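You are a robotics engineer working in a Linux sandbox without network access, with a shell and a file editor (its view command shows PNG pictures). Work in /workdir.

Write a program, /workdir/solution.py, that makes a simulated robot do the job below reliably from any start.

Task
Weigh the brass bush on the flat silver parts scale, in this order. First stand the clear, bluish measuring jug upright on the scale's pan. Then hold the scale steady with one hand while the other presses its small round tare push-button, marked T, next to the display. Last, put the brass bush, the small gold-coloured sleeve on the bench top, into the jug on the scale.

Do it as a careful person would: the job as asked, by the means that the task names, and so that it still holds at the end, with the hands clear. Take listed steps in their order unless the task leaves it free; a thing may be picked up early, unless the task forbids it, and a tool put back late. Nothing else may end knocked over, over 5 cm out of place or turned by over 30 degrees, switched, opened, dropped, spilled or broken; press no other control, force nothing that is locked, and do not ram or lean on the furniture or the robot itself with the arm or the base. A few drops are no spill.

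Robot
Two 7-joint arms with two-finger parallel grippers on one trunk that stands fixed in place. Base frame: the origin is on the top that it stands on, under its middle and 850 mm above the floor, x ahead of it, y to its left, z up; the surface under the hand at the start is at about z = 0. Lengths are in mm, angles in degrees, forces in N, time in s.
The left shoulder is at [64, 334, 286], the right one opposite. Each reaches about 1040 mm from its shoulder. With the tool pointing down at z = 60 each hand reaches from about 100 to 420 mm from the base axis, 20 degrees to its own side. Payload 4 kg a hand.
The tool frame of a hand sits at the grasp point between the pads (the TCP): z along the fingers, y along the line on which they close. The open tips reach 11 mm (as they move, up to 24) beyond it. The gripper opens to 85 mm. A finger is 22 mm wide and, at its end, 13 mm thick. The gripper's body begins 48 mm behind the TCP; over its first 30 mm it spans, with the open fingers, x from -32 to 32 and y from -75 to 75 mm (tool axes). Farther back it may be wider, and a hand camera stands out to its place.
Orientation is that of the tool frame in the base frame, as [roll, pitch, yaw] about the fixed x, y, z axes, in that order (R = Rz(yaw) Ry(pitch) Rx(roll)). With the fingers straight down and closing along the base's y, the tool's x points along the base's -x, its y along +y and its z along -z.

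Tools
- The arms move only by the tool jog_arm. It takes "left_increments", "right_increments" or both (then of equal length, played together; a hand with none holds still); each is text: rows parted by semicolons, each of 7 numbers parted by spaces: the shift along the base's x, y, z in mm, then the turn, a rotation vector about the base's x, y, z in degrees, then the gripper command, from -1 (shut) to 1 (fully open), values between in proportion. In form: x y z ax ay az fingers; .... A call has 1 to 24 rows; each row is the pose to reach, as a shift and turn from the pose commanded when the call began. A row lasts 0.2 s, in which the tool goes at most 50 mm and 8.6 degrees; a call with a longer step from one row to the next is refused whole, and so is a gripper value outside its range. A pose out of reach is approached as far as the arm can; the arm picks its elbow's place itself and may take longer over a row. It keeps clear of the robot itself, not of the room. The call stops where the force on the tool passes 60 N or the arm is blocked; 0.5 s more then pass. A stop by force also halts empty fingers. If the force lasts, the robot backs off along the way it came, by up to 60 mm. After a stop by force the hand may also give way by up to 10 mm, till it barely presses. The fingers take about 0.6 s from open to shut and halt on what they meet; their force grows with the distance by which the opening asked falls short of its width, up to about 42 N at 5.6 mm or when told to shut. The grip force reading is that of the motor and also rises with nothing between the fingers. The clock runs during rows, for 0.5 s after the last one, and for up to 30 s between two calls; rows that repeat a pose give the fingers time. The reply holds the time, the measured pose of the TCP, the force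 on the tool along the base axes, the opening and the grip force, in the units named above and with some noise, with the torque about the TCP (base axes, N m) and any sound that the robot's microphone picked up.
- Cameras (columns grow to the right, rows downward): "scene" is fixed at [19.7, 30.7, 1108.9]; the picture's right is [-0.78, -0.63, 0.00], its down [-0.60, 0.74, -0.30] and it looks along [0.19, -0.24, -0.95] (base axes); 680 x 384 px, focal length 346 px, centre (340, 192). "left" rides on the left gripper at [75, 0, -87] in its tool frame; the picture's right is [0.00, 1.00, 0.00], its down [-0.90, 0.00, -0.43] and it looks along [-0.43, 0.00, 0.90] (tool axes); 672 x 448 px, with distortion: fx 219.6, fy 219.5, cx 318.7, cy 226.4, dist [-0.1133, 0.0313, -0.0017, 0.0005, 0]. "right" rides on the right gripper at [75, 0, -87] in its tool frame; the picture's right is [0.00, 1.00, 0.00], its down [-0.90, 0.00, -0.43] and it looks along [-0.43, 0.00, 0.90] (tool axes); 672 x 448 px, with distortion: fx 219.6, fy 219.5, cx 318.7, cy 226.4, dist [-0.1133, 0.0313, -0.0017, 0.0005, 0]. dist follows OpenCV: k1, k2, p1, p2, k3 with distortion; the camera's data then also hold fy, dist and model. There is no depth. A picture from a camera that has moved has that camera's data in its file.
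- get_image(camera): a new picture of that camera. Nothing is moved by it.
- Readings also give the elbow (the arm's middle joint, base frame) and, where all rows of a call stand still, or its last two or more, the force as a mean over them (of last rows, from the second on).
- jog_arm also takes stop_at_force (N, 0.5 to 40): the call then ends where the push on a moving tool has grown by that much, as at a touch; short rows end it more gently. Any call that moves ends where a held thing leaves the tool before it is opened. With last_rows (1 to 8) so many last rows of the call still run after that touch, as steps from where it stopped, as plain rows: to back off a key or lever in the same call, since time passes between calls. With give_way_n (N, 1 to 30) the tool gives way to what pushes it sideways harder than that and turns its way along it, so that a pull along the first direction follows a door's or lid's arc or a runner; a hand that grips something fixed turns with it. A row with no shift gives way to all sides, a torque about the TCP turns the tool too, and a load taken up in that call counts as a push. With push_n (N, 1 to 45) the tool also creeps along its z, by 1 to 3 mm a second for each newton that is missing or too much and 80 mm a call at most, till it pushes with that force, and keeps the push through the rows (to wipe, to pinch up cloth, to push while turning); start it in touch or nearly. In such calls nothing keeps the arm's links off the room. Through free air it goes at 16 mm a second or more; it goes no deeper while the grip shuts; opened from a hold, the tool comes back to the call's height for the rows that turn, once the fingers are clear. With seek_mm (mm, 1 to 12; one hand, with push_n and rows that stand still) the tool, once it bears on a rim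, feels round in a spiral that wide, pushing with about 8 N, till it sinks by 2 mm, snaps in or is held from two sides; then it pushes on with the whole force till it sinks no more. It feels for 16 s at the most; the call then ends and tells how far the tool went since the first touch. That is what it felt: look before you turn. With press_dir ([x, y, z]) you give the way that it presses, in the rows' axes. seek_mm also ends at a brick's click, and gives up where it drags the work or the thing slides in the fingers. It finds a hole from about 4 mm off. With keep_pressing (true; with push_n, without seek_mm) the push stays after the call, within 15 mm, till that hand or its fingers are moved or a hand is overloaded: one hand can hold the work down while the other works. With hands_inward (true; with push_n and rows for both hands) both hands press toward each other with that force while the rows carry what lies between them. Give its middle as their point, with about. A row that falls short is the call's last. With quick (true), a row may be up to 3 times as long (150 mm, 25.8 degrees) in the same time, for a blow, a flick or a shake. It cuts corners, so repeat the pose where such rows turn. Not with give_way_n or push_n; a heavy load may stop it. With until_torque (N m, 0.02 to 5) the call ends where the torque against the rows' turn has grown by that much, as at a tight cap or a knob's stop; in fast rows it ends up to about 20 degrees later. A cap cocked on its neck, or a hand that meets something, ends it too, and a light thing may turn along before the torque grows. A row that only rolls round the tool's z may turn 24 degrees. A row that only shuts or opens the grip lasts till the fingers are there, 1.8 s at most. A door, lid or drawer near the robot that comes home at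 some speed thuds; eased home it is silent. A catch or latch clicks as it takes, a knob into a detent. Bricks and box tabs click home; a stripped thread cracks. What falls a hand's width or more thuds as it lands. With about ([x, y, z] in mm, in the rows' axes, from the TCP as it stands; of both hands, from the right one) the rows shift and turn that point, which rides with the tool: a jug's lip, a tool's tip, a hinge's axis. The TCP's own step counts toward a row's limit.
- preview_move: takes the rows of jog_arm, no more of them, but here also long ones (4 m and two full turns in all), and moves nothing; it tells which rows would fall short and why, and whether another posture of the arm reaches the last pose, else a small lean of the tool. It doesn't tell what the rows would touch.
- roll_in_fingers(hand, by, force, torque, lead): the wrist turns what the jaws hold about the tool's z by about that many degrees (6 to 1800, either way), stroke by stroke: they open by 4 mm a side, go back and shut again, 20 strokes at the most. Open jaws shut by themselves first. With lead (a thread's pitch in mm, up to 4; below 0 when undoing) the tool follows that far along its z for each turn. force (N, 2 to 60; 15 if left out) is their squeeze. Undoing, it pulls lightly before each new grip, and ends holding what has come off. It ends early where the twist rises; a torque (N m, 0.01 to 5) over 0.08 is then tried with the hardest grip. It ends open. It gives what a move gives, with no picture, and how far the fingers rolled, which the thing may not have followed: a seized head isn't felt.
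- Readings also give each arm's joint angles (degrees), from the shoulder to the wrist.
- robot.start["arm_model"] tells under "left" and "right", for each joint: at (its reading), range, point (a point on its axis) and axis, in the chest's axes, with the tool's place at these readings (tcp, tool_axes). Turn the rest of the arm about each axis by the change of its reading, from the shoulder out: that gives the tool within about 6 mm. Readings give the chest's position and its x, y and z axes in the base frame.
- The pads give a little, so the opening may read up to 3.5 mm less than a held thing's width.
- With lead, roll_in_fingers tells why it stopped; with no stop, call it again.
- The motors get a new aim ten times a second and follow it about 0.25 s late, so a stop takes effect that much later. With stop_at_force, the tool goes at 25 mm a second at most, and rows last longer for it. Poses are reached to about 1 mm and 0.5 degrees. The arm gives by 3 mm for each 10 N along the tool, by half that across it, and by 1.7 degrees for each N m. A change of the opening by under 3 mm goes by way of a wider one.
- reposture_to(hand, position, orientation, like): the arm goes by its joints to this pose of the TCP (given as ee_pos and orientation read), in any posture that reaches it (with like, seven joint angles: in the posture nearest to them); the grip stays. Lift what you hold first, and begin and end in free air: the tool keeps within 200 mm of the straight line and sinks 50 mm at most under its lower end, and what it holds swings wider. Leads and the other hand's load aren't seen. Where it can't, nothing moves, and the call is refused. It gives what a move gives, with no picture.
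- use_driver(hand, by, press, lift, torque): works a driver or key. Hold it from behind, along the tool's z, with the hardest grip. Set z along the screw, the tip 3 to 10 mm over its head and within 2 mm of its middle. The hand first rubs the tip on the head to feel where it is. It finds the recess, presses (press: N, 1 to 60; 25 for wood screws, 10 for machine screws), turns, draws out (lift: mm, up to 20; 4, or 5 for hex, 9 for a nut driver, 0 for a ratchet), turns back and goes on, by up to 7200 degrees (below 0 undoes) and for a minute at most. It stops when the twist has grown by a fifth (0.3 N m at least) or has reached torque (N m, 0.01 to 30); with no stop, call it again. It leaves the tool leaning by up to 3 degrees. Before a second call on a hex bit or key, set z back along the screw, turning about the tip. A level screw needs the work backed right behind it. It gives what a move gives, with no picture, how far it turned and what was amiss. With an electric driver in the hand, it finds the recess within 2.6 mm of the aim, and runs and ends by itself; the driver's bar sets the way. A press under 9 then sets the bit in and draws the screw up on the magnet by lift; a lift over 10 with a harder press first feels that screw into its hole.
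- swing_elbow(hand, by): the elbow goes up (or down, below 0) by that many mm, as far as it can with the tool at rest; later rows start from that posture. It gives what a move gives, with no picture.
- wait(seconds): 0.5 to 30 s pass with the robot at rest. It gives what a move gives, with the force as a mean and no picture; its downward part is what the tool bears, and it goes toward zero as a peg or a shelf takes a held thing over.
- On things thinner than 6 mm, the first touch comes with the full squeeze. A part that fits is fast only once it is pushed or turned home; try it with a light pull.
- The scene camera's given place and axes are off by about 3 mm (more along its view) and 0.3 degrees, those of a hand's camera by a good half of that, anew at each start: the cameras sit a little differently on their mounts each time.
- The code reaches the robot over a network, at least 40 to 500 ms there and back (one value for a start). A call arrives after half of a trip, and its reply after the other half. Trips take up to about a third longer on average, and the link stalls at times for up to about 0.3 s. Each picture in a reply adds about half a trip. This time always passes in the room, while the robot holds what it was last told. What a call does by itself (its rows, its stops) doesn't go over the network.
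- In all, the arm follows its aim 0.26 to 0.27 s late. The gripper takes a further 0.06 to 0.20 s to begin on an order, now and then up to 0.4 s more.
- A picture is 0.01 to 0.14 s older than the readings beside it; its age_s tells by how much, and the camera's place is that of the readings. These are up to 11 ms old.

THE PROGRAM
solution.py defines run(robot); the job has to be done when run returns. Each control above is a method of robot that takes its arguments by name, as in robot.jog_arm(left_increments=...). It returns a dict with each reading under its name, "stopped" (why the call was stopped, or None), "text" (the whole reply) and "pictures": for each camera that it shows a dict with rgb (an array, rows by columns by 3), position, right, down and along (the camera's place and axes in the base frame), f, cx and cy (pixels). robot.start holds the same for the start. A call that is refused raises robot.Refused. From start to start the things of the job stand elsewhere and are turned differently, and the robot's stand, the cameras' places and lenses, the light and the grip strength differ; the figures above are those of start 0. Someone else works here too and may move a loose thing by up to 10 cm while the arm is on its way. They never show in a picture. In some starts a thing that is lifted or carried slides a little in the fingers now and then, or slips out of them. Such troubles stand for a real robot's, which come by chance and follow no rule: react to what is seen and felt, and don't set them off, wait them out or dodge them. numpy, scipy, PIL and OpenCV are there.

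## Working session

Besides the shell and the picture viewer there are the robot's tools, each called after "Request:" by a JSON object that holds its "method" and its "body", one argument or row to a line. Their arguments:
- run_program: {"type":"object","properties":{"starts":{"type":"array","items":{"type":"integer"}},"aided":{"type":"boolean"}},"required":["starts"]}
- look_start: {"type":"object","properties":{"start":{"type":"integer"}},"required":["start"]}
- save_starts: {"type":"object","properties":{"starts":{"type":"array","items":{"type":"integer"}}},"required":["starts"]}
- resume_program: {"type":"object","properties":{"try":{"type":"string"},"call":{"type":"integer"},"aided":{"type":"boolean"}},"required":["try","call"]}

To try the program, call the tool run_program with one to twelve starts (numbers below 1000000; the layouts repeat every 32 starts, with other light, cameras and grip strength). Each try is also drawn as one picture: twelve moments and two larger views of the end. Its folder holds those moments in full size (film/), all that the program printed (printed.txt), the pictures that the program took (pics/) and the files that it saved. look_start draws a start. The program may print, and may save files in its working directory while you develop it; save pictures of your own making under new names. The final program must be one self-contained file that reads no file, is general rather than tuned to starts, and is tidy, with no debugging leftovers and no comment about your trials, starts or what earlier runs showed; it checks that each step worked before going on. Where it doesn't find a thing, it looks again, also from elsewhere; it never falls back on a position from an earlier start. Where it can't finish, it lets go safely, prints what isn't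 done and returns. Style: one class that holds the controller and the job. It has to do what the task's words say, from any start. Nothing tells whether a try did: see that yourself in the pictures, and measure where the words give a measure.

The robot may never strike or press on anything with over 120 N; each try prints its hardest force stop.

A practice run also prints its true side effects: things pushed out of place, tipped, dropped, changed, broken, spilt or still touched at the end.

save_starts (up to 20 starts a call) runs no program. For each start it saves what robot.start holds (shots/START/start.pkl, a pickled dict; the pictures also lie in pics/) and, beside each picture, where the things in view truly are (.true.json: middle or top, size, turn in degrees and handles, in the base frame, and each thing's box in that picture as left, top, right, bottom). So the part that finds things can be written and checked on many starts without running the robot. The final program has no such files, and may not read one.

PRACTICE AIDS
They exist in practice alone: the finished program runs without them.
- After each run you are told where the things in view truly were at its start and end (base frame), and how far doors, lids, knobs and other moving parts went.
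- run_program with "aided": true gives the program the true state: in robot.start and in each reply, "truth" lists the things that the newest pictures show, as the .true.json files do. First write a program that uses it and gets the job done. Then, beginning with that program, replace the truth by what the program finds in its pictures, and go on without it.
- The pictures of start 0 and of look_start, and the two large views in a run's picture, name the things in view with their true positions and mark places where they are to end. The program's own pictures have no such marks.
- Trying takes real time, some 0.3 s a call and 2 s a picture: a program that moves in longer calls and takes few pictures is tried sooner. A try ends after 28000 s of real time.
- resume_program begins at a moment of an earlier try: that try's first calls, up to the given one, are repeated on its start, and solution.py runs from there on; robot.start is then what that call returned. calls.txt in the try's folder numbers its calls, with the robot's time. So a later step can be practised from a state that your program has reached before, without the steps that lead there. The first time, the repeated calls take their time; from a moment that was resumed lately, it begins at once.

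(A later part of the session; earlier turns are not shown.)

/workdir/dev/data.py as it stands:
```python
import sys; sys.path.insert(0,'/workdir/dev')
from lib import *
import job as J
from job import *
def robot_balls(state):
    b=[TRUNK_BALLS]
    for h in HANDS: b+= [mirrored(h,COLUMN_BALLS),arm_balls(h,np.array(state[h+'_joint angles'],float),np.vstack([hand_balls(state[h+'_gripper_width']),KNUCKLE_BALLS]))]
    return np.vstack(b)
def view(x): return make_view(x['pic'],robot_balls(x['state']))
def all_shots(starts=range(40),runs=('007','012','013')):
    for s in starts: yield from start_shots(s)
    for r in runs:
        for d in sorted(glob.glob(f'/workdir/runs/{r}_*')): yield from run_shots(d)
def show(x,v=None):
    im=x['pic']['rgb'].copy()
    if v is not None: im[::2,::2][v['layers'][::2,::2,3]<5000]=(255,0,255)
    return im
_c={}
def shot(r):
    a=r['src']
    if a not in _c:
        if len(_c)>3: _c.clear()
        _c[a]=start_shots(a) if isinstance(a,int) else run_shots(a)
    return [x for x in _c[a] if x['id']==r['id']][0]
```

View /workdir/dev/a.png

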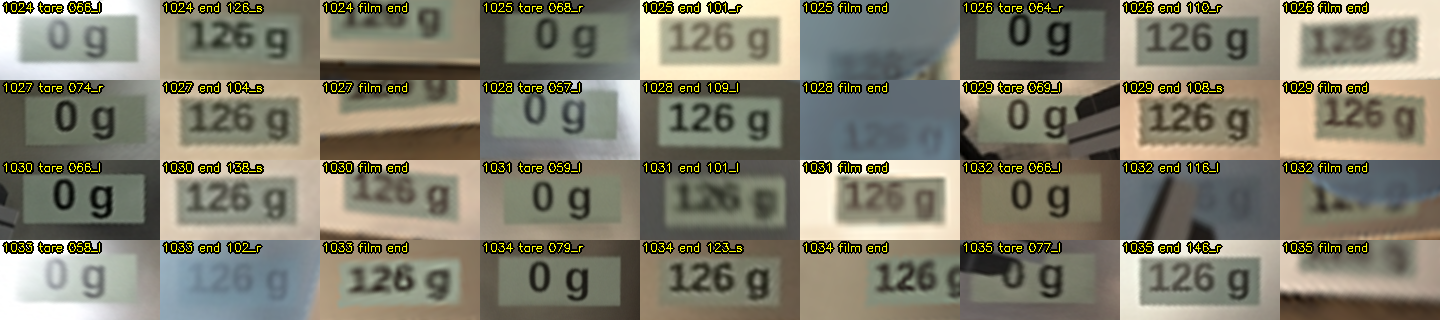

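Request:
{"method": "run_program", "body": {
  "starts": [1036,1037,1038,1039,1040,1041,1042,1043,1044,1045]
}}

```text
start 1036: the program ran to its end; ended at 163 s after 85 calls; force stops 0; side effects: none; picture: runs/024_start1036/film.png
truly, at the start (base frame, mm): measuring jug middle [181.0, 144.0, 73.0], turned -68.0 degrees; parts scale pan top [398.0, 175.0, 18.0], turned -164.0 degrees; parts scale middle [393.0, 192.0, 9.0], turned -164.0 degrees; parts scale tare button middle [317.0, 260.0, 19.0], slid to -0.0 (shut 0.0, open 2.0); brass bush middle [545.0, 71.0, 16.0], turned 28.0 degrees; jug top [176.0, 158.0, 4.0], turned -68.0 degrees; spray degreaser trigger middle [414.0, -308.0, 225.0], turned to -0.0 degrees (shut 0.0, open 20.0); rubber stamp middle [400.0, -180.0, 39.0], turned 180.0 degrees; inspection card middle [600.0, -80.0, 1.0], turned 180.0 degrees; ten millimetre gauge block middle [511.0, -190.0, 5.0], turned -173.0 degrees; twenty millimetre gauge block middle [559.0, -190.0, 5.0], turned -177.0 degrees; spray degreaser middle [380.0, -320.0, 135.0], turned -160.0 degrees; thirty millimetre gauge block middle [607.0, -190.0, 5.0], turned 179.0 degrees
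truly, at the end (base frame, mm): measuring jug middle [398.0, 165.0, 91.0], turned -80.0 degrees; parts scale pan top [398.0, 175.0, 18.0], turned -164.0 degrees; parts scale middle [393.0, 192.0, 9.0], turned -164.0 degrees; parts scale tare button middle [317.0, 260.0, 19.0], slid to -0.0 (shut 0.0, open 2.0); brass bush middle [396.0, 180.0, 38.0], turned 34.0 degrees; jug top [396.0, 179.0, 22.0], turned -80.0 degrees; spray degreaser trigger middle [414.0, -308.0, 225.0], turned to -0.0 degrees (shut 0.0, open 20.0); spray degreaser middle [380.0, -320.0, 135.0], turned -160.0 degrees; nut middle [232.0, -316.0, 18.0], turned -174.0 degrees; washer middle [208.0, -335.0, 15.0], turned -165.0 degrees; nut middle [192.0, -322.0, 23.0], turned 141.0 degrees; wing nut middle [232.0, -284.0, 24.0], turned 113.0 degrees; nut middle [177.0, -328.0, 18.0], turned -83.0 degrees; bolt middle [202.0, -298.0, 23.0], turned 0.0 degrees; steel parts dish middle [200.0, -300.0, 21.0], turned 180.0 degrees; nut middle [208.0, -265.0, 18.0], turned 149.0 degrees
truly, parts that move: parts scale tare button slides from 0 (shut) to 2 (open) mm: -0 at the start, -0 to 1.5 on the way, -0 at the end; spray degreaser trigger turns from 0 (shut) to 20 (open) degrees: -0 at the start, -0 to -0 on the way, -0 at the end; right bench drawer slides from 0 (shut) to 380 (open) mm: 0 at the start, 0 to 0 on the way, 0 at the end
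Setback: the jug is not where it was seen before.
Done.

start 1037: the program ran to its end; ended at 182 s after 112 calls; force stops 0; side effects: none; picture: runs/024_start1037/film.png
truly, at the start (base frame, mm): measuring jug middle [178.0, -130.0, 73.0], turned 80.0 degrees; parts scale pan top [253.0, 85.0, 18.0], turned -92.0 degrees; parts scale middle [235.0, 86.0, 9.0], turned -92.0 degrees; parts scale tare button middle [147.0, 35.0, 19.0], slid to -0.0 (shut 0.0, open 2.0); brass bush middle [328.0, 240.0, 16.0], turned 126.0 degrees; jug top [176.0, -144.0, 4.0], turned 80.0 degrees; steel parts dish middle [460.0, -70.0, 21.0], turned -90.0 degrees; spray degreaser trigger middle [657.0, 164.0, 225.0], turned to -0.0 degrees (shut 0.0, open 20.0); washer middle [510.0, -200.0, 1.0], turned -90.0 degrees; nut middle [615.0, -42.0, 18.0], turned -121.0 degrees; washer middle [521.0, -234.0, 1.0], turned -90.0 degrees; washer middle [622.0, -72.0, 15.0], turned 128.0 degrees; rubber stamp middle [530.0, 150.0, 39.0], turned -90.0 degrees; wing nut middle [634.0, -18.0, 24.0], turned -157.0 degrees; washer middle [510.0, -268.0, 1.0], turned -90.0 degrees; bolt middle [648.0, -48.0, 23.0], turned 90.0 degrees
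truly, at the end (base frame, mm): measuring jug middle [263.0, 91.0, 91.0], turned 26.0 degrees; parts scale pan top [253.0, 85.0, 18.0], turned -92.0 degrees; parts scale middle [235.0, 86.0, 9.0], turned -92.0 degrees; parts scale tare button middle [147.0, 35.0, 19.0], slid to -0.0 (shut 0.0, open 2.0); brass bush middle [248.0, 82.0, 38.0], turned 175.0 degrees; jug top [250.0, 85.0, 22.0], turned 26.0 degrees; orange blank middle [330.0, 610.0, 69.0], turned 30.0 degrees; microfibre cloth middle [342.0, -492.0, 3.0]; red plug gauge middle [540.0, 490.0, 64.0], turned -90.0 degrees; green plug gauge middle [520.0, 590.0, 64.0], turned -90.0 degrees; inspection card middle [430.0, 350.0, 1.0], turned -90.0 degrees; sponge middle [535.0, -430.0, 16.0]; aluminium slug middle [550.0, -550.0, 30.0], turned -90.0 degrees; fifty millimetre gauge block middle [540.0, 405.0, 5.0], turned -95.0 degrees
truly, parts that move: parts scale tare button slides from 0 (shut) to 2 (open) mm: -0 at the start, -0 to 1.7 on the way, -0 at the end; spray degreaser trigger turns from 0 (shut) to 20 (open) degrees: -0 at the start, -0 to -0 on the way, -0 at the end; right bench drawer slides from 0 (shut) to 380 (open) mm: 0 at the start, 0 to 0 on the way, 0 at the end
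Setback: the bush slipped out of the right hand.
Setback: the bush slipped out of the right hand.
Done.

start 1038: the program ran to its end; ended at 202 s after 115 calls; force stops 0; side effects: none; picture: runs/024_start1038/film.png
truly, at the start (base frame, mm): measuring jug middle [159.0, 184.0, 73.0], turned 86.0 degrees; parts scale pan top [171.0, -159.0, 18.0], turned 102.0 degrees; parts scale middle [189.0, -155.0, 9.0], turned 102.0 degrees; parts scale tare button middle [262.0, -84.0, 19.0], slid to -0.0 (shut 0.0, open 2.0); brass bush middle [328.0, -364.0, 16.0], turned -14.0 degrees; jug top [158.0, 169.0, 4.0], turned 86.0 degrees
truly, at the end (base frame, mm): measuring jug middle [163.0, -151.0, 91.0], turned 128.0 degrees; parts scale pan top [171.0, -159.0, 18.0], turned 102.0 degrees; parts scale middle [189.0, -155.0, 9.0], turned 102.0 degrees; parts scale tare button middle [262.0, -84.0, 19.0], slid to -0.0 (shut 0.0, open 2.0); brass bush middle [172.0, -167.0, 38.0], turned 63.0 degrees; jug top [172.0, -162.0, 22.0], turned 128.0 degrees
truly, parts that move: parts scale tare button slides from 0 (shut) to 2 (open) mm: -0 at the start, -0 to 1.6 on the way, -0 at the end; right bench drawer slides from 0 (shut) to 380 (open) mm: 0 at the start, 0 to 0 on the way, 0 at the end; left bench drawer slides from 0 (shut) to 380 (open) mm: 0 at the start, 0 to 0 on the way, 0 at the end
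Setback: the bush is not where it was seen before.
Setback: the bush slipped out of the left hand.
Setback: the bush slipped out of the left hand.
Done.

start 1039: the program ran to its end; ended at 194 s after 89 calls; force stops 0; side effects: none; picture: runs/024_start1039/film.png
truly, at the start (base frame, mm): measuring jug middle [358.0, -352.0, 73.0], turned -87.0 degrees; parts scale pan top [215.0, 16.0, 18.0], turned -78.0 degrees; parts scale middle [197.0, 12.0, 9.0], turned -78.0 degrees; parts scale tare button middle [124.0, -59.0, 19.0], slid to -0.0 (shut 0.0, open 2.0); brass bush middle [426.0, 354.0, 16.0], turned 101.0 degrees; jug top [357.0, -337.0, 4.0], turned -87.0 degrees; spray degreaser trigger middle [657.0, 64.0, 225.0], turned to -0.0 degrees (shut 0.0, open 20.0); steel parts dish middle [460.0, -170.0, 21.0], turned -90.0 degrees; washer middle [510.0, -300.0, 1.0], turned -90.0 degrees; lid middle [670.0, -520.0, 210.0], turned -90.0 degrees; washer middle [521.0, -334.0, 1.0], turned -90.0 degrees; washer middle [510.0, -368.0, 1.0], turned -90.0 degrees; rubber stamp middle [530.0, 50.0, 39.0], turned -90.0 degrees
truly, at the end (base frame, mm): measuring jug middle [230.0, 16.0, 91.0], turned 10.0 degrees; parts scale pan top [215.0, 16.0, 18.0], turned -78.0 degrees; parts scale middle [197.0, 12.0, 9.0], turned -78.0 degrees; parts scale tare button middle [124.0, -59.0, 19.0], slid to -0.0 (shut 0.0, open 2.0); brass bush middle [212.0, 16.0, 38.0], turned -50.0 degrees; jug top [216.0, 14.0, 22.0], turned 10.0 degrees; orange blank middle [330.0, 510.0, 69.0], turned 30.0 degrees; lid middle [670.0, -520.0, 210.0], turned -90.0 degrees; green plug gauge middle [520.0, 490.0, 64.0], turned -90.0 degrees; red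 plug gauge middle [540.0, 390.0, 64.0], turned -90.0 degrees; microfibre cloth middle [342.0, -592.0, 3.0]; sponge middle [535.0, -530.0, 16.0]; washer middle [510.0, -368.0, 1.0], turned -90.0 degrees
truly, parts that move: parts scale tare button slides from 0 (shut) to 2 (open) mm: -0 at the start, -0 to 1.6 on the way, -0 at the end; spray degreaser trigger turns from 0 (shut) to 20 (open) degrees: -0 at the start, -0 to -0 on the way, -0 at the end; right bench drawer slides from 0 (shut) to 380 (open) mm: 0 at the start, 0 to 0 on the way, 0 at the end
Done.

start 1040: the program ran to its end; ended at 256 s after 100 calls; force stops 0; side effects: none; picture: runs/024_start1040/film.png
truly, at the start (base frame, mm): measuring jug middle [120.0, -588.0, 73.0], turned 72.0 degrees; parts scale pan top [209.0, -46.0, 18.0], turned -44.0 degrees; parts scale middle [197.0, -59.0, 9.0], turned -44.0 degrees; parts scale tare button middle [177.0, -159.0, 19.0], slid to -0.0 (shut 0.0, open 2.0); brass bush middle [164.0, 294.0, 16.0], turned 20.0 degrees; jug top [116.0, -602.0, 4.0], turned 72.0 degrees; spray degreaser trigger middle [657.0, -136.0, 225.0], turned to -0.0 degrees (shut 0.0, open 20.0); rubber stamp middle [530.0, -150.0, 39.0], turned -90.0 degrees; spray degreaser middle [670.0, -170.0, 135.0], turned -70.0 degrees; ten millimetre gauge block middle [540.0, -39.0, 5.0], turned -83.0 degrees; twenty millimetre gauge block middle [540.0, 9.0, 5.0], turned -87.0 degrees; inspection card middle [430.0, 50.0, 1.0], turned -90.0 degrees; thirty millimetre gauge block middle [540.0, 57.0, 5.0], turned -91.0 degrees; fifty millimetre gauge block middle [540.0, 105.0, 5.0], turned -95.0 degrees; steel setting ring middle [650.0, 30.0,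 11.0], turned -90.0 degrees; red plug gauge middle [540.0, 190.0, 64.0], turned -90.0 degrees
truly, at the end (base frame, mm): measuring jug middle [217.0, -29.0, 91.0], turned 73.0 degrees; parts scale pan top [209.0, -46.0, 18.0], turned -44.0 degrees; parts scale middle [197.0, -59.0, 9.0], turned -44.0 degrees; parts scale tare button middle [178.0, -159.0, 19.0], slid to -0.0 (shut 0.0, open 2.0); brass bush middle [216.0, -49.0, 38.0], turned 46.0 degrees; jug top [212.0, -43.0, 22.0], turned 73.0 degrees; orange blank middle [330.0, 570.0, 69.0], turned 70.0 degrees; orange blank middle [330.0, 310.0, 69.0], turned 30.0 degrees; orange blank middle [522.0, 582.0, 73.0], turned -10.0 degrees; steel parts dish middle [460.0, -370.0, 21.0], turned -90.0 degrees; washer middle [510.0, -500.0, 1.0], turned -90.0 degrees; green plug gauge middle [520.0, 290.0, 64.0], turned -90.0 degrees; washer middle [521.0, -534.0, 1.0], turned -90.0 degrees; washer middle [510.0, -568.0, 1.0], turned -90.0 degrees; orange blank middle [655.0, 455.0, 73.0], turned -50.0 degrees
truly, parts that move: parts scale tare button slides from 0 (shut) to 2 (open) mm: -0 at the start, -0 to 1.6 on the way, -0 at the end; spray degreaser trigger turns from 0 (shut) to 20 (open) degrees: -0 at the start, -0 to -0 on the way, -0 at the end; right bench drawer slides from 0 (shut) to 380 (open) mm: 0 at the start, 0 to 0 on the way, 0 at the end
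Setback: the arms have no free way.
Done.

start 1041: the program ran to its end; ended at 184 s after 95 calls; force stops 0; side effects: none; picture: runs/024_start1041/film.png
truly, at the start (base frame, mm): measuring jug middle [224.0, 258.0, 73.0], turned -154.0 degrees; parts scale pan top [218.0, -128.0, 18.0], turned 133.0 degrees; parts scale middle [231.0, -116.0, 9.0], turned 133.0 degrees; parts scale tare button middle [257.0, -17.0, 19.0], slid to -0.0 (shut 0.0, open 2.0); brass bush middle [0.0, -230.0, 16.0], turned -101.0 degrees; jug top [237.0, 264.0, 4.0], turned -154.0 degrees
truly, at the end (base frame, mm): measuring jug middle [207.0, -141.0, 91.0], turned -140.0 degrees; parts scale pan top [218.0, -128.0, 18.0], turned 133.0 degrees; parts scale middle [231.0, -116.0, 9.0], turned 133.0 degrees; parts scale tare button middle [257.0, -17.0, 19.0], slid to -0.0 (shut 0.0, open 2.0); brass bush middle [236.0, -151.0, 38.0], turned 42.0 degrees; jug top [218.0, -132.0, 22.0], turned -140.0 degrees
truly, parts that move: parts scale tare button slides from 0 (shut) to 2 (open) mm: -0 at the start, -0 to 1.6 on the way, -0 at the end; right bench drawer slides from 0 (shut) to 380 (open) mm: 0 at the start, 0 to 0 on the way, 0 at the end; left bench drawer slides from 0 (shut) to 380 (open) mm: 0 at the start, 0 to 0 on the way, 0 at the end
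Setback: the bush is not where it was seen before.
Done.

start 1042: the program ran to its end; ended at 142 s after 77 calls; force stops 0; side effects: none; picture: runs/024_start1042/film.png
truly, at the start (base frame, mm): measuring jug middle [286.0, 261.0, 73.0], turned 45.0 degrees; parts scale pan top [184.0, -79.0, 18.0], turned 84.0 degrees; parts scale middle [202.0, -81.0, 9.0], turned 84.0 degrees; parts scale tare button middle [294.0, -36.0, 19.0], slid to -0.0 (shut 0.0, open 2.0); brass bush middle [234.0, -374.0, 16.0], turned 134.0 degrees; jug top [276.0, 251.0, 4.0], turned 45.0 degrees
truly, at the end (base frame, mm): measuring jug middle [180.0, -68.0, 91.0], turned 115.0 degrees; parts scale pan top [184.0, -79.0, 18.0], turned 84.0 degrees; parts scale middle [202.0, -81.0, 9.0], turned 84.0 degrees; parts scale tare button middle [294.0, -36.0, 19.0], slid to -0.0 (shut 0.0, open 2.0); brass bush middle [197.0, -81.0, 38.0], turned 49.0 degrees; jug top [186.0, -81.0, 22.0], turned 115.0 degrees
truly, parts that move: parts scale tare button slides from 0 (shut) to 2 (open) mm: -0 at the start, -0 to 1.5 on the way, -0 at the end
Done.

start 1043: the program ran to its end; ended at 162 s after 88 calls; force stops 0; side effects: none; picture: runs/024_start1043/film.png
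truly, at the start (base frame, mm): measuring jug middle [275.0, 39.0, 73.0], turned -11.0 degrees; parts scale pan top [283.0, -181.0, 18.0], turned 83.0 degrees; parts scale middle [301.0, -183.0, 9.0], turned 83.0 degrees; parts scale tare button middle [393.0, -138.0, 19.0], slid to -0.0 (shut 0.0, open 2.0); brass bush middle [218.0, -412.0, 16.0], turned -136.0 degrees; jug top [261.0, 42.0, 4.0], turned -11.0 degrees
truly, at the end (base frame, mm): measuring jug middle [274.0, -194.0, 91.0], turned -127.0 degrees; parts scale pan top [283.0, -181.0, 18.0], turned 83.0 degrees; parts scale middle [301.0, -183.0, 9.0], turned 83.0 degrees; parts scale tare button middle [393.0, -138.0, 19.0], slid to -0.0 (shut 0.0, open 2.0); brass bush middle [268.0, -168.0, 38.0], turned -53.0 degrees; jug top [283.0, -182.0, 22.0], turned -127.0 degrees
truly, parts that move: parts scale tare button slides from 0 (shut) to 2 (open) mm: -0 at the start, -0 to 1.6 on the way, -0 at the end; right bench drawer slides from 0 (shut) to 380 (open) mm: 0 at the start, 0 to 0 on the way, 0 at the end; left bench drawer slides from 0 (shut) to 380 (open) mm: 0 at the start, 0 to 0 on the way, 0 at the end
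Setback: the jug is not where it was seen before.
Done.

start 1044: the program ran to its end; ended at 183 s after 86 calls; force stops 0; side effects: none; picture: runs/024_start1044/film.png
truly, at the start (base frame, mm): measuring jug middle [245.0, -360.0, 73.0], turned 37.0 degrees; parts scale pan top [269.0, -88.0, 18.0], turned -105.0 degrees; parts scale middle [252.0, -83.0, 9.0], turned -105.0 degrees; parts scale tare button middle [155.0, -114.0, 19.0], slid to -0.0 (shut 0.0, open 2.0); brass bush middle [145.0, 237.0, 16.0], turned 65.0 degrees; jug top [233.0, -369.0, 4.0], turned 37.0 degrees; spray degreaser trigger middle [657.0, -136.0, 225.0], turned to -0.0 degrees (shut 0.0, open 20.0); spray degreaser middle [670.0, -170.0, 135.0], turned -70.0 degrees; twenty millimetre gauge block middle [540.0, 9.0, 5.0], turned -87.0 degrees; inspection card middle [430.0, 50.0, 1.0], turned -90.0 degrees; rubber stamp middle [530.0, -150.0, 39.0], turned -90.0 degrees; ten millimetre gauge block middle [540.0, -39.0, 5.0], turned -83.0 degrees; thirty millimetre gauge block middle [540.0, 57.0, 5.0], turned -91.0 degrees; fifty millimetre gauge block middle [540.0, 105.0, 5.0], turned -95.0 degrees; red plug gauge middle [540.0, 190.0, 64.0], turned -90.0 degrees; steel parts dish middle [460.0, -370.0, 21.0], turned -90.0 degrees
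truly, at the end (base frame, mm): measuring jug middle [284.0, -83.0, 91.0], turned 13.0 degrees; parts scale pan top [269.0, -88.0, 18.0], turned -105.0 degrees; parts scale middle [252.0, -83.0, 9.0], turned -105.0 degrees; parts scale tare button middle [155.0, -114.0, 19.0], slid to -0.0 (shut 0.0, open 2.0); brass bush middle [267.0, -90.0, 38.0], turned 8.0 degrees; jug top [270.0, -86.0, 22.0], turned 13.0 degrees; orange blank middle [330.0, 570.0, 69.0], turned 70.0 degrees; orange blank middle [330.0, 310.0, 69.0], turned 30.0 degrees; orange blank middle [522.0, 582.0, 73.0], turned -10.0 degrees; steel parts dish middle [460.0, -370.0, 21.0], turned -90.0 degrees; washer middle [510.0, -500.0, 1.0], turned -90.0 degrees; green plug gauge middle [520.0, 290.0, 64.0], turned -90.0 degrees; washer middle [521.0, -534.0, 1.0], turned -90.0 degrees; washer middle [510.0, -568.0, 1.0], turned -90.0 degrees; orange blank middle [655.0, 455.0, 73.0], turned -50.0 degrees
truly, parts that move: parts scale tare button slides from 0 (shut) to 2 (open) mm: -0 at the start, -0 to 1.5 on the way, -0 at the end; spray degreaser trigger turns from 0 (shut) to 20 (open) degrees: -0 at the start, -0 to -0 on the way, -0 at the end; right bench drawer slides from 0 (shut) to 380 (open) mm: 0 at the start, 0 to 0 on the way, 0 at the end
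Done.

start 1045: the program ran to its end; ended at 167 s after 83 calls; force stops 0; side effects: none; picture: runs/024_start1045/film.png
truly, at the start (base frame, mm): measuring jug middle [245.0, -274.0, 73.0], turned 137.0 degrees; parts scale pan top [209.0, 2.0, 18.0], turned -45.0 degrees; parts scale middle [196.0, -11.0, 9.0], turned -45.0 degrees; parts scale tare button middle [174.0, -111.0, 19.0], slid to -0.0 (shut 0.0, open 2.0); brass bush middle [225.0, 305.0, 16.0], turned 179.0 degrees; jug top [256.0, -284.0, 4.0], turned 137.0 degrees; spray degreaser trigger middle [657.0, 64.0, 225.0], turned to -0.0 degrees (shut 0.0, open 20.0); spray degreaser middle [670.0, 30.0, 135.0], turned -70.0 degrees; rubber stamp middle [530.0, 50.0, 39.0], turned -90.0 degrees
truly, at the end (base frame, mm): measuring jug middle [215.0, 18.0, 91.0], turned 73.0 degrees; parts scale pan top [209.0, 2.0, 18.0], turned -45.0 degrees; parts scale middle [196.0, -11.0, 9.0], turned -45.0 degrees; parts scale tare button middle [174.0, -111.0, 19.0], slid to -0.0 (shut 0.0, open 2.0); brass bush middle [210.0, 1.0, 38.0], turned 139.0 degrees; jug top [211.0, 4.0, 22.0], turned 73.0 degrees; orange blank middle [330.0, 510.0, 69.0], turned 30.0 degrees; lid middle [670.0, -520.0, 210.0], turned -90.0 degrees; green plug gauge middle [520.0, 490.0, 64.0], turned -90.0 degrees; microfibre cloth middle [342.0, -592.0, 3.0]; red plug gauge middle [540.0, 390.0, 64.0], turned -90.0 degrees; sponge middle [535.0, -530.0, 16.0]; washer middle [510.0, -368.0, 1.0], turned -90.0 degrees
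truly, parts that move: parts scale tare button slides from 0 (shut) to 2 (open) mm: -0 at the start, -0 to 1.6 on the way, -0 at the end; spray degreaser trigger turns from 0 (shut) to 20 (open) degrees: -0 at the start, -0 to -0 on the way, -0 at the end; right bench drawer slides from 0 (shut) to 380 (open) mm: 0 at the start, 0 to 0 on the way, 0 at the end; left bench drawer slides from 0 (shut) to 380 (open) mm: 0 at the start, 0 to 0 on the way, 0 at the end
Done.
```

View /workdir/runs/023_start1032/film.png

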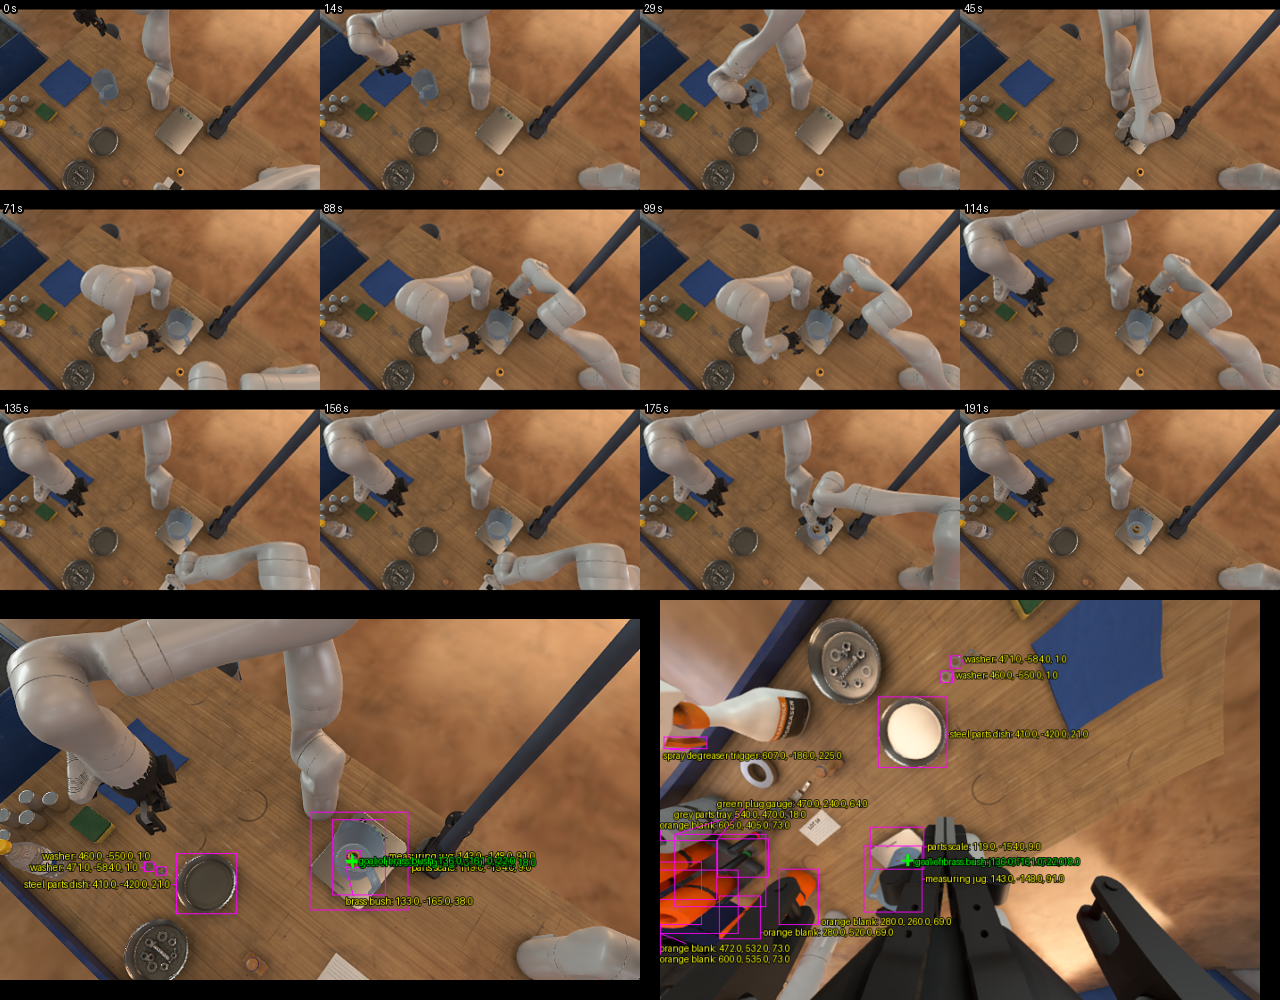

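Request:
{"method": "run_program", "body": {
  "starts": [1046,1047,1048,1049,1050,1051,1052,1053,1054,1055]
}}

```text
start 1046: the program ran to its end; ended at 179 s after 96 calls; force stops 0; side effects: none; picture: runs/025_start1046/film.png
truly, at the start (base frame, mm): measuring jug middle [193.0, -25.0, 73.0], turned -132.0 degrees; parts scale pan top [269.0, -501.0, 18.0], turned 81.0 degrees; parts scale middle [287.0, -504.0, 9.0], turned 81.0 degrees; parts scale tare button middle [381.0, -463.0, 19.0], slid to -0.0 (shut 0.0, open 2.0); brass bush middle [249.0, -715.0, 16.0], turned -91.0 degrees; jug top [203.0, -14.0, 4.0], turned -132.0 degrees
truly, at the end (base frame, mm): measuring jug middle [260.0, -511.0, 91.0], turned -131.0 degrees; parts scale pan top [269.0, -501.0, 18.0], turned 81.0 degrees; parts scale middle [287.0, -504.0, 9.0], turned 81.0 degrees; parts scale tare button middle [381.0, -463.0, 19.0], slid to -0.0 (shut 0.0, open 2.0); brass bush middle [266.0, -490.0, 38.0], turned -53.0 degrees; jug top [270.0, -500.0, 22.0], turned -131.0 degrees
truly, parts that move: parts scale tare button slides from 0 (shut) to 2 (open) mm: -0 at the start, -0 to 1.4 on the way, -0 at the end; left bench drawer slides from 0 (shut) to 380 (open) mm: 0 at the start, 0 to 0 on the way, 0 at the end
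Setback: the bush slipped out of the right hand.
Done.

start 1047: the program ran to its end; ended at 275 s after 146 calls; force stops 0; side effects: none; picture: runs/025_start1047/film.png
truly, at the start (base frame, mm): measuring jug middle [53.0, -205.0, 73.0], turned 0.0 degrees; parts scale pan top [254.0, -6.0, 18.0], turned -79.0 degrees; parts scale middle [236.0, -9.0, 9.0], turned -79.0 degrees; parts scale tare button middle [162.0, -79.0, 19.0], slid to -0.0 (shut 0.0, open 2.0); brass bush middle [166.0, 306.0, 16.0], turned 36.0 degrees; jug top [38.0, -205.0, 4.0], turned 0.0 degrees; spray degreaser trigger middle [607.0, 14.0, 225.0], turned to -0.0 degrees (shut 0.0, open 20.0); rubber stamp middle [480.0, 0.0, 39.0], turned -90.0 degrees; inspection card middle [380.0, 200.0, 1.0], turned -90.0 degrees; steel parts dish middle [410.0, -220.0, 21.0], turned -90.0 degrees; spray degreaser middle [620.0, -20.0, 135.0], turned -70.0 degrees; ten millimetre gauge block middle [490.0, 111.0, 5.0], turned -83.0 degrees; twenty millimetre gauge block middle [490.0, 159.0, 5.0], turned -87.0 degrees
truly, at the end (base frame, mm): measuring jug middle [269.0, -5.0, 91.0], turned 6.0 degrees; parts scale pan top [254.0, -6.0, 18.0], turned -79.0 degrees; parts scale middle [236.0, -9.0, 9.0], turned -79.0 degrees; parts scale tare button middle [162.0, -79.0, 19.0], slid to -0.0 (shut 0.0, open 2.0); brass bush middle [254.0, -26.0, 38.0], turned -40.0 degrees; jug top [255.0, -7.0, 22.0], turned 6.0 degrees; orange blank middle [280.0, 460.0, 69.0], turned 30.0 degrees; lid middle [620.0, -570.0, 210.0], turned -90.0 degrees; green plug gauge middle [470.0, 440.0, 64.0], turned -90.0 degrees; red plug gauge middle [490.0, 340.0, 64.0], turned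 -90.0 degrees; washer middle [460.0, -418.0, 1.0], turned -90.0 degrees; washer middle [471.0, -384.0, 1.0], turned -90.0 degrees; sponge middle [485.0, -580.0, 16.0]; orange blank middle [280.0, 720.0, 69.0], turned 70.0 degrees; washer middle [460.0, -350.0, 1.0], turned -90.0 degrees; water bottle middle [620.0, -570.0, 107.0], turned -90.0 degrees
truly, parts that move: parts scale tare button slides from 0 (shut) to 2 (open) mm: -0 at the start, -0 to 1.6 on the way, -0 at the end; spray degreaser trigger turns from 0 (shut) to 20 (open) degrees: -0 at the start, -0 to -0 on the way, -0 at the end; left bench drawer slides from 0 (shut) to 380 (open) mm: 0 at the start, 0 to 0 on the way, 0 at the end
Setback: the tare button did not click.
Setback: the tare button did not click.
Done.

start 1048: the program ran to its end; ended at 197 s after 93 calls; force stops 0; side effects: none; picture: runs/025_start1048/film.png
truly, at the start (base frame, mm): measuring jug middle [274.0, -362.0, 73.0], turned -166.0 degrees; parts scale pan top [210.0, 109.0, 18.0], turned -114.0 degrees; parts scale middle [194.0, 116.0, 9.0], turned -114.0 degrees; parts scale tare button middle [93.0, 101.0, 19.0], slid to -0.0 (shut 0.0, open 2.0); brass bush middle [331.0, 375.0, 16.0], turned 129.0 degrees; jug top [288.0, -358.0, 4.0], turned -166.0 degrees; spray degreaser trigger middle [657.0, 64.0, 225.0], turned to -0.0 degrees (shut 0.0, open 20.0); rubber stamp middle [530.0, 50.0, 39.0], turned -90.0 degrees; inspection card middle [430.0, 250.0, 1.0], turned -90.0 degrees; ten millimetre gauge block middle [540.0, 161.0, 5.0], turned -83.0 degrees; twenty millimetre gauge block middle [540.0, 209.0, 5.0], turned -87.0 degrees; spray degreaser middle [670.0, 30.0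, 135.0], turned -70.0 degrees; steel parts dish middle [460.0, -170.0, 21.0], turned -90.0 degrees; thirty millimetre gauge block middle [540.0, 257.0, 5.0], turned -91.0 degrees
truly, at the end (base frame, mm): measuring jug middle [217.0, 99.0, 91.0], turned -54.0 degrees; parts scale pan top [210.0, 109.0, 18.0], turned -114.0 degrees; parts scale middle [194.0, 116.0, 9.0], turned -114.0 degrees; brass bush middle [210.0, 117.0, 38.0], turned -96.0 degrees; jug top [209.0, 111.0, 22.0], turned -54.0 degrees; orange blank middle [330.0, 510.0, 69.0], turned 30.0 degrees; lid middle [670.0, -520.0, 210.0], turned -90.0 degrees; green plug gauge middle [520.0, 490.0, 64.0], turned -90.0 degrees; microfibre cloth middle [342.0, -592.0, 3.0]; red plug gauge middle [540.0, 390.0, 64.0], turned -90.0 degrees; sponge middle [535.0, -530.0, 16.0]; washer middle [510.0, -368.0, 1.0], turned -90.0 degrees
truly, parts that move: parts scale tare button slides from 0 (shut) to 2 (open) mm: -0 at the start, -0 to 1.5 on the way, -0 at the end; spray degreaser trigger turns from 0 (shut) to 20 (open) degrees: -0 at the start, -0 to -0 on the way, -0 at the end
Setback: the bush is not where it was seen before.
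Done.

start 1049: the program ran to its end; ended at 193 s after 98 calls; force stops 0; side effects: none; picture: runs/025_start1049/film.png
truly, at the start (base frame, mm): measuring jug middle [224.0, -38.0, 73.0], turned 42.0 degrees; parts scale pan top [161.0, -570.0, 18.0], turned 89.0 degrees; parts scale middle [179.0, -570.0, 9.0], turned 89.0 degrees; parts scale tare button middle [266.0, -516.0, 19.0], slid to -0.0 (shut 0.0, open 2.0); brass bush middle [259.0, -428.0, 16.0], turned -57.0 degrees; jug top [213.0, -48.0, 4.0], turned 42.0 degrees
truly, at the end (base frame, mm): measuring jug middle [154.0, -582.0, 91.0], turned -120.0 degrees; parts scale pan top [161.0, -570.0, 18.0], turned 89.0 degrees; parts scale middle [179.0, -570.0, 9.0], turned 89.0 degrees; parts scale tare button middle [266.0, -516.0, 19.0], slid to -0.0 (shut 0.0, open 2.0); brass bush middle [165.0, -568.0, 38.0], turned -58.0 degrees; jug top [162.0, -570.0, 22.0], turned -120.0 degrees
truly, parts that move: parts scale tare button slides from 0 (shut) to 2 (open) mm: -0 at the start, -0 to 1.4 on the way, -0 at the end; right bench drawer slides from 0 (shut) to 380 (open) mm: 0 at the start, 0 to 0 on the way, 0 at the end
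Setback: the bush slipped out of the right hand.
Done.

start 1050: the program ran to its end; ended at 176 s after 89 calls; force stops 0; side effects: none; picture: runs/025_start1050/film.png
truly, at the start (base frame, mm): measuring jug middle [276.0, 293.0, 73.0], turned -108.0 degrees; parts scale pan top [246.0, -110.0, 18.0], turned 127.0 degrees; parts scale middle [260.0, -99.0, 9.0], turned 127.0 degrees; parts scale tare button middle [295.0, -3.0, 19.0], slid to -0.0 (shut 0.0, open 2.0); brass bush middle [264.0, -387.0, 16.0], turned -73.0 degrees; jug top [281.0, 307.0, 4.0], turned -108.0 degrees
truly, at the end (base frame, mm): measuring jug middle [234.0, -119.0, 91.0], turned -142.0 degrees; parts scale pan top [246.0, -110.0, 18.0], turned 127.0 degrees; parts scale middle [260.0, -99.0, 9.0], turned 127.0 degrees; parts scale tare button middle [295.0, -3.0, 19.0], slid to -0.0 (shut 0.0, open 2.0); brass bush middle [245.0, -105.0, 38.0], turned -51.0 degrees; jug top [246.0, -110.0, 22.0], turned -142.0 degrees
truly, parts that move: parts scale tare button slides from 0 (shut) to 2 (open) mm: -0 at the start, -0 to 1.6 on the way, -0 at the end; right bench drawer slides from 0 (shut) to 380 (open) mm: 0 at the start, 0 to 0 on the way, 0 at the end
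Setback: the jug is not where it was seen before.
Done.

start 1051: the program ran to its end; ended at 151 s after 80 calls; force stops 0; side effects: none; picture: runs/025_start1051/film.png
truly, at the start (base frame, mm): measuring jug middle [292.0, 178.0, 73.0], turned 75.0 degrees; parts scale pan top [266.0, -170.0, 18.0], turned 106.0 degrees; parts scale middle [283.0, -165.0, 9.0], turned 106.0 degrees; parts scale tare button middle [350.0, -88.0, 19.0], slid to -0.0 (shut 0.0, open 2.0); brass bush middle [200.0, -483.0, 16.0], turned -177.0 degrees; jug top [288.0, 164.0, 4.0], turned 75.0 degrees
truly, at the end (base frame, mm): measuring jug middle [248.0, -167.0, 91.0], turned 167.0 degrees; parts scale pan top [266.0, -170.0, 18.0], turned 106.0 degrees; parts scale middle [283.0, -165.0, 9.0], turned 106.0 degrees; parts scale tare button middle [350.0, -88.0, 19.0], slid to -0.0 (shut 0.0, open 2.0); brass bush middle [270.0, -151.0, 38.0], turned -174.0 degrees; jug top [262.0, -170.0, 22.0], turned 167.0 degrees
truly, parts that move: parts scale tare button slides from 0 (shut) to 2 (open) mm: -0 at the start, -0 to 1.5 on the way, -0 at the end; right bench drawer slides from 0 (shut) to 380 (open) mm: 0 at the start, 0 to 0 on the way, 0 at the end; left bench drawer slides from 0 (shut) to 380 (open) mm: 0 at the start, 0 to 0 on the way, 0 at the end
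Done.

start 1052: the program ran to its end; ended at 180 s after 89 calls; force stops 0; side effects: none; picture: runs/025_start1052/film.png
truly, at the start (base frame, mm): measuring jug middle [243.0, 66.0, 73.0], turned -4.0 degrees; parts scale pan top [415.0, 257.0, 18.0], turned -179.0 degrees; parts scale middle [414.0, 275.0, 9.0], turned -179.0 degrees; parts scale tare button middle [357.0, 359.0, 19.0], slid to -0.0 (shut 0.0, open 2.0); brass bush middle [445.0, 122.0, 16.0], turned 77.0 degrees; jug top [228.0, 67.0, 4.0], turned -4.0 degrees; spray degreaser trigger middle [414.0, -308.0, 225.0], turned to -0.0 degrees (shut 0.0, open 20.0)
truly, at the end (base frame, mm): measuring jug middle [412.0, 246.0, 91.0], turned -126.0 degrees; parts scale pan top [415.0, 257.0, 18.0], turned -179.0 degrees; parts scale middle [414.0, 275.0, 9.0], turned -179.0 degrees; parts scale tare button middle [357.0, 360.0, 19.0], slid to -0.0 (shut 0.0, open 2.0); brass bush middle [427.0, 256.0, 38.0], turned 81.0 degrees; jug top [420.0, 257.0, 22.0], turned -126.0 degrees; spray degreaser trigger middle [414.0, -308.0, 225.0], turned to -0.0 degrees (shut 0.0, open 20.0); spray degreaser middle [380.0, -320.0, 135.0], turned -160.0 degrees; nut middle [232.0, -316.0, 18.0], turned -174.0 degrees; washer middle [208.0, -335.0, 15.0], turned -165.0 degrees; nut middle [192.0, -322.0, 23.0], turned 141.0 degrees; wing nut middle [232.0, -284.0, 24.0], turned 113.0 degrees; nut middle [177.0, -328.0, 18.0], turned -83.0 degrees; bolt middle [202.0, -298.0, 23.0], turned 0.0 degrees; steel parts dish middle [200.0, -300.0, 21.0], turned 180.0 degrees; nut middle [208.0, -265.0, 18.0], turned 149.0 degrees
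truly, parts that move: parts scale tare button slides from 0 (shut) to 2 (open) mm: -0 at the start, -0 to 1.6 on the way, -0 at the end; spray degreaser trigger turns from 0 (shut) to 20 (open) degrees: -0 at the start, -0 to -0 on the way, -0 at the end; left bench drawer slides from 0 (shut) to 380 (open) mm: 0 at the start, 0 to 0 on the way, 0 at the end
Setback: the jug is not where it was seen before.
Done.

start 1053: the program ran to its end; ended at 167 s after 77 calls; force stops 0; side effects: none; picture: runs/025_start1053/film.png
truly, at the start (base frame, mm): measuring jug middle [299.0, 103.0, 73.0], turned 109.0 degrees; parts scale pan top [272.0, -151.0, 18.0], turned 99.0 degrees; parts scale middle [290.0, -148.0, 9.0], turned 99.0 degrees; parts scale tare button middle [366.0, -80.0, 19.0], slid to -0.0 (shut 0.0, open 2.0); brass bush middle [89.0, -143.0, 16.0], turned 35.0 degrees; jug top [304.0, 89.0, 4.0], turned 109.0 degrees
truly, at the end (base frame, mm): measuring jug middle [254.0, -144.0, 91.0], turned 161.0 degrees; parts scale pan top [272.0, -151.0, 18.0], turned 99.0 degrees; parts scale middle [290.0, -148.0, 9.0], turned 99.0 degrees; parts scale tare button middle [366.0, -80.0, 19.0], slid to -0.0 (shut 0.0, open 2.0); brass bush middle [271.0, -150.0, 38.0], turned 135.0 degrees; jug top [268.0, -149.0, 22.0], turned 161.0 degrees
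truly, parts that move: parts scale tare button slides from 0 (shut) to 2 (open) mm: -0 at the start, -0 to 1.5 on the way, -0 at the end; left bench drawer slides from 0 (shut) to 380 (open) mm: 0 at the start, 0 to 0 on the way, 0 at the end
Done.

start 1054: the program ran to its end; ended at 194 s after 96 calls; force stops 0; side effects: none; picture: runs/025_start1054/film.png
truly, at the start (base frame, mm): measuring jug middle [130.0, -545.0, 73.0], turned 116.0 degrees; parts scale pan top [222.0, -141.0, 18.0], turned -76.0 degrees; parts scale middle [205.0, -145.0, 9.0], turned -76.0 degrees; parts scale tare button middle [135.0, -219.0, 19.0], slid to -0.0 (shut 0.0, open 2.0); brass bush middle [102.0, 180.0, 16.0], turned 8.0 degrees; jug top [136.0, -558.0, 4.0], turned 116.0 degrees; spray degreaser trigger middle [657.0, -136.0, 225.0], turned to -0.0 degrees (shut 0.0, open 20.0); rubber stamp middle [530.0, -150.0, 39.0], turned -90.0 degrees; inspection card middle [430.0, 50.0, 1.0], turned -90.0 degrees; ten millimetre gauge block middle [540.0, -39.0, 5.0], turned -83.0 degrees
truly, at the end (base frame, mm): measuring jug middle [244.0, -144.0, 91.0], turned -10.0 degrees; parts scale pan top [222.0, -141.0, 18.0], turned -76.0 degrees; parts scale middle [205.0, -145.0, 9.0], turned -76.0 degrees; parts scale tare button middle [135.0, -219.0, 19.0], slid to -0.0 (shut 0.0, open 2.0); brass bush middle [226.0, -156.0, 38.0], turned -46.0 degrees; jug top [230.0, -141.0, 22.0], turned -10.0 degrees; orange blank middle [330.0, 570.0, 69.0], turned 70.0 degrees; orange blank middle [330.0, 310.0, 69.0], turned 30.0 degrees; orange blank middle [522.0, 582.0, 73.0], turned -10.0 degrees; steel parts dish middle [460.0, -370.0, 21.0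], turned -90.0 degrees; washer middle [510.0, -500.0, 1.0], turned -90.0 degrees; green plug gauge middle [520.0, 290.0, 64.0], turned -90.0 degrees; washer middle [521.0, -534.0, 1.0], turned -90.0 degrees; washer middle [510.0, -568.0, 1.0], turned -90.0 degrees; orange blank middle [655.0, 455.0, 73.0], turned -50.0 degrees
truly, parts that move: parts scale tare button slides from 0 (shut) to 2 (open) mm: -0 at the start, -0 to 1.7 on the way, -0 at the end; spray degreaser trigger turns from 0 (shut) to 20 (open) degrees: -0 at the start, -0 to -0 on the way, -0 at the end; right bench drawer slides from 0 (shut) to 380 (open) mm: 0 at the start, 0 to 0 on the way, 0 at the end
Setback: the jug is not where it was seen before.
Done.

start 1055: the program ran to its end; ended at 193 s after 83 calls; force stops 0; side effects: none; picture: runs/025_start1055/film.png
truly, at the start (base frame, mm): measuring jug middle [245.0, 201.0, 73.0], turned -44.0 degrees; parts scale pan top [199.0, -117.0, 18.0], turned 78.0 degrees; parts scale middle [217.0, -121.0, 9.0], turned 78.0 degrees; parts scale tare button middle [312.0, -85.0, 19.0], slid to -0.0 (shut 0.0, open 2.0); brass bush middle [-107.0, -470.0, 16.0], turned 71.0 degrees; jug top [234.0, 211.0, 4.0], turned -44.0 degrees
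truly, at the end (base frame, mm): measuring jug middle [181.0, -111.0, 91.0], turned 170.0 degrees; parts scale pan top [199.0, -117.0, 18.0], turned 78.0 degrees; parts scale middle [217.0, -121.0, 9.0], turned 78.0 degrees; parts scale tare button middle [312.0, -85.0, 19.0], slid to -0.0 (shut 0.0, open 2.0); brass bush middle [201.0, -100.0, 38.0], turned -110.0 degrees; jug top [195.0, -113.0, 22.0], turned 170.0 degrees
truly, parts that move: parts scale tare button slides from 0 (shut) to 2 (open) mm: -0 at the start, -0 to 1.6 on the way, -0 at the end; right bench drawer slides from 0 (shut) to 380 (open) mm: 0 at the start, 0 to 0 on the way, 0 at the end
Done.
```

```bash
cd /workdir/dev && export OMP_NUM_THREADS=1 OPENBLAS_NUM_THREADS=1 && python3 disp2.py 024 1036:393,192,-164 1037:235,86,-92 1038:189,-155,102 1039:197,12,-78 1040:197,-59,-44 1041:231,-116,133 1042:202,-81,84 1043:301,-183,83 1044:252,-83,-105 1045:196,-11,-45
```

```text
(no output)
```

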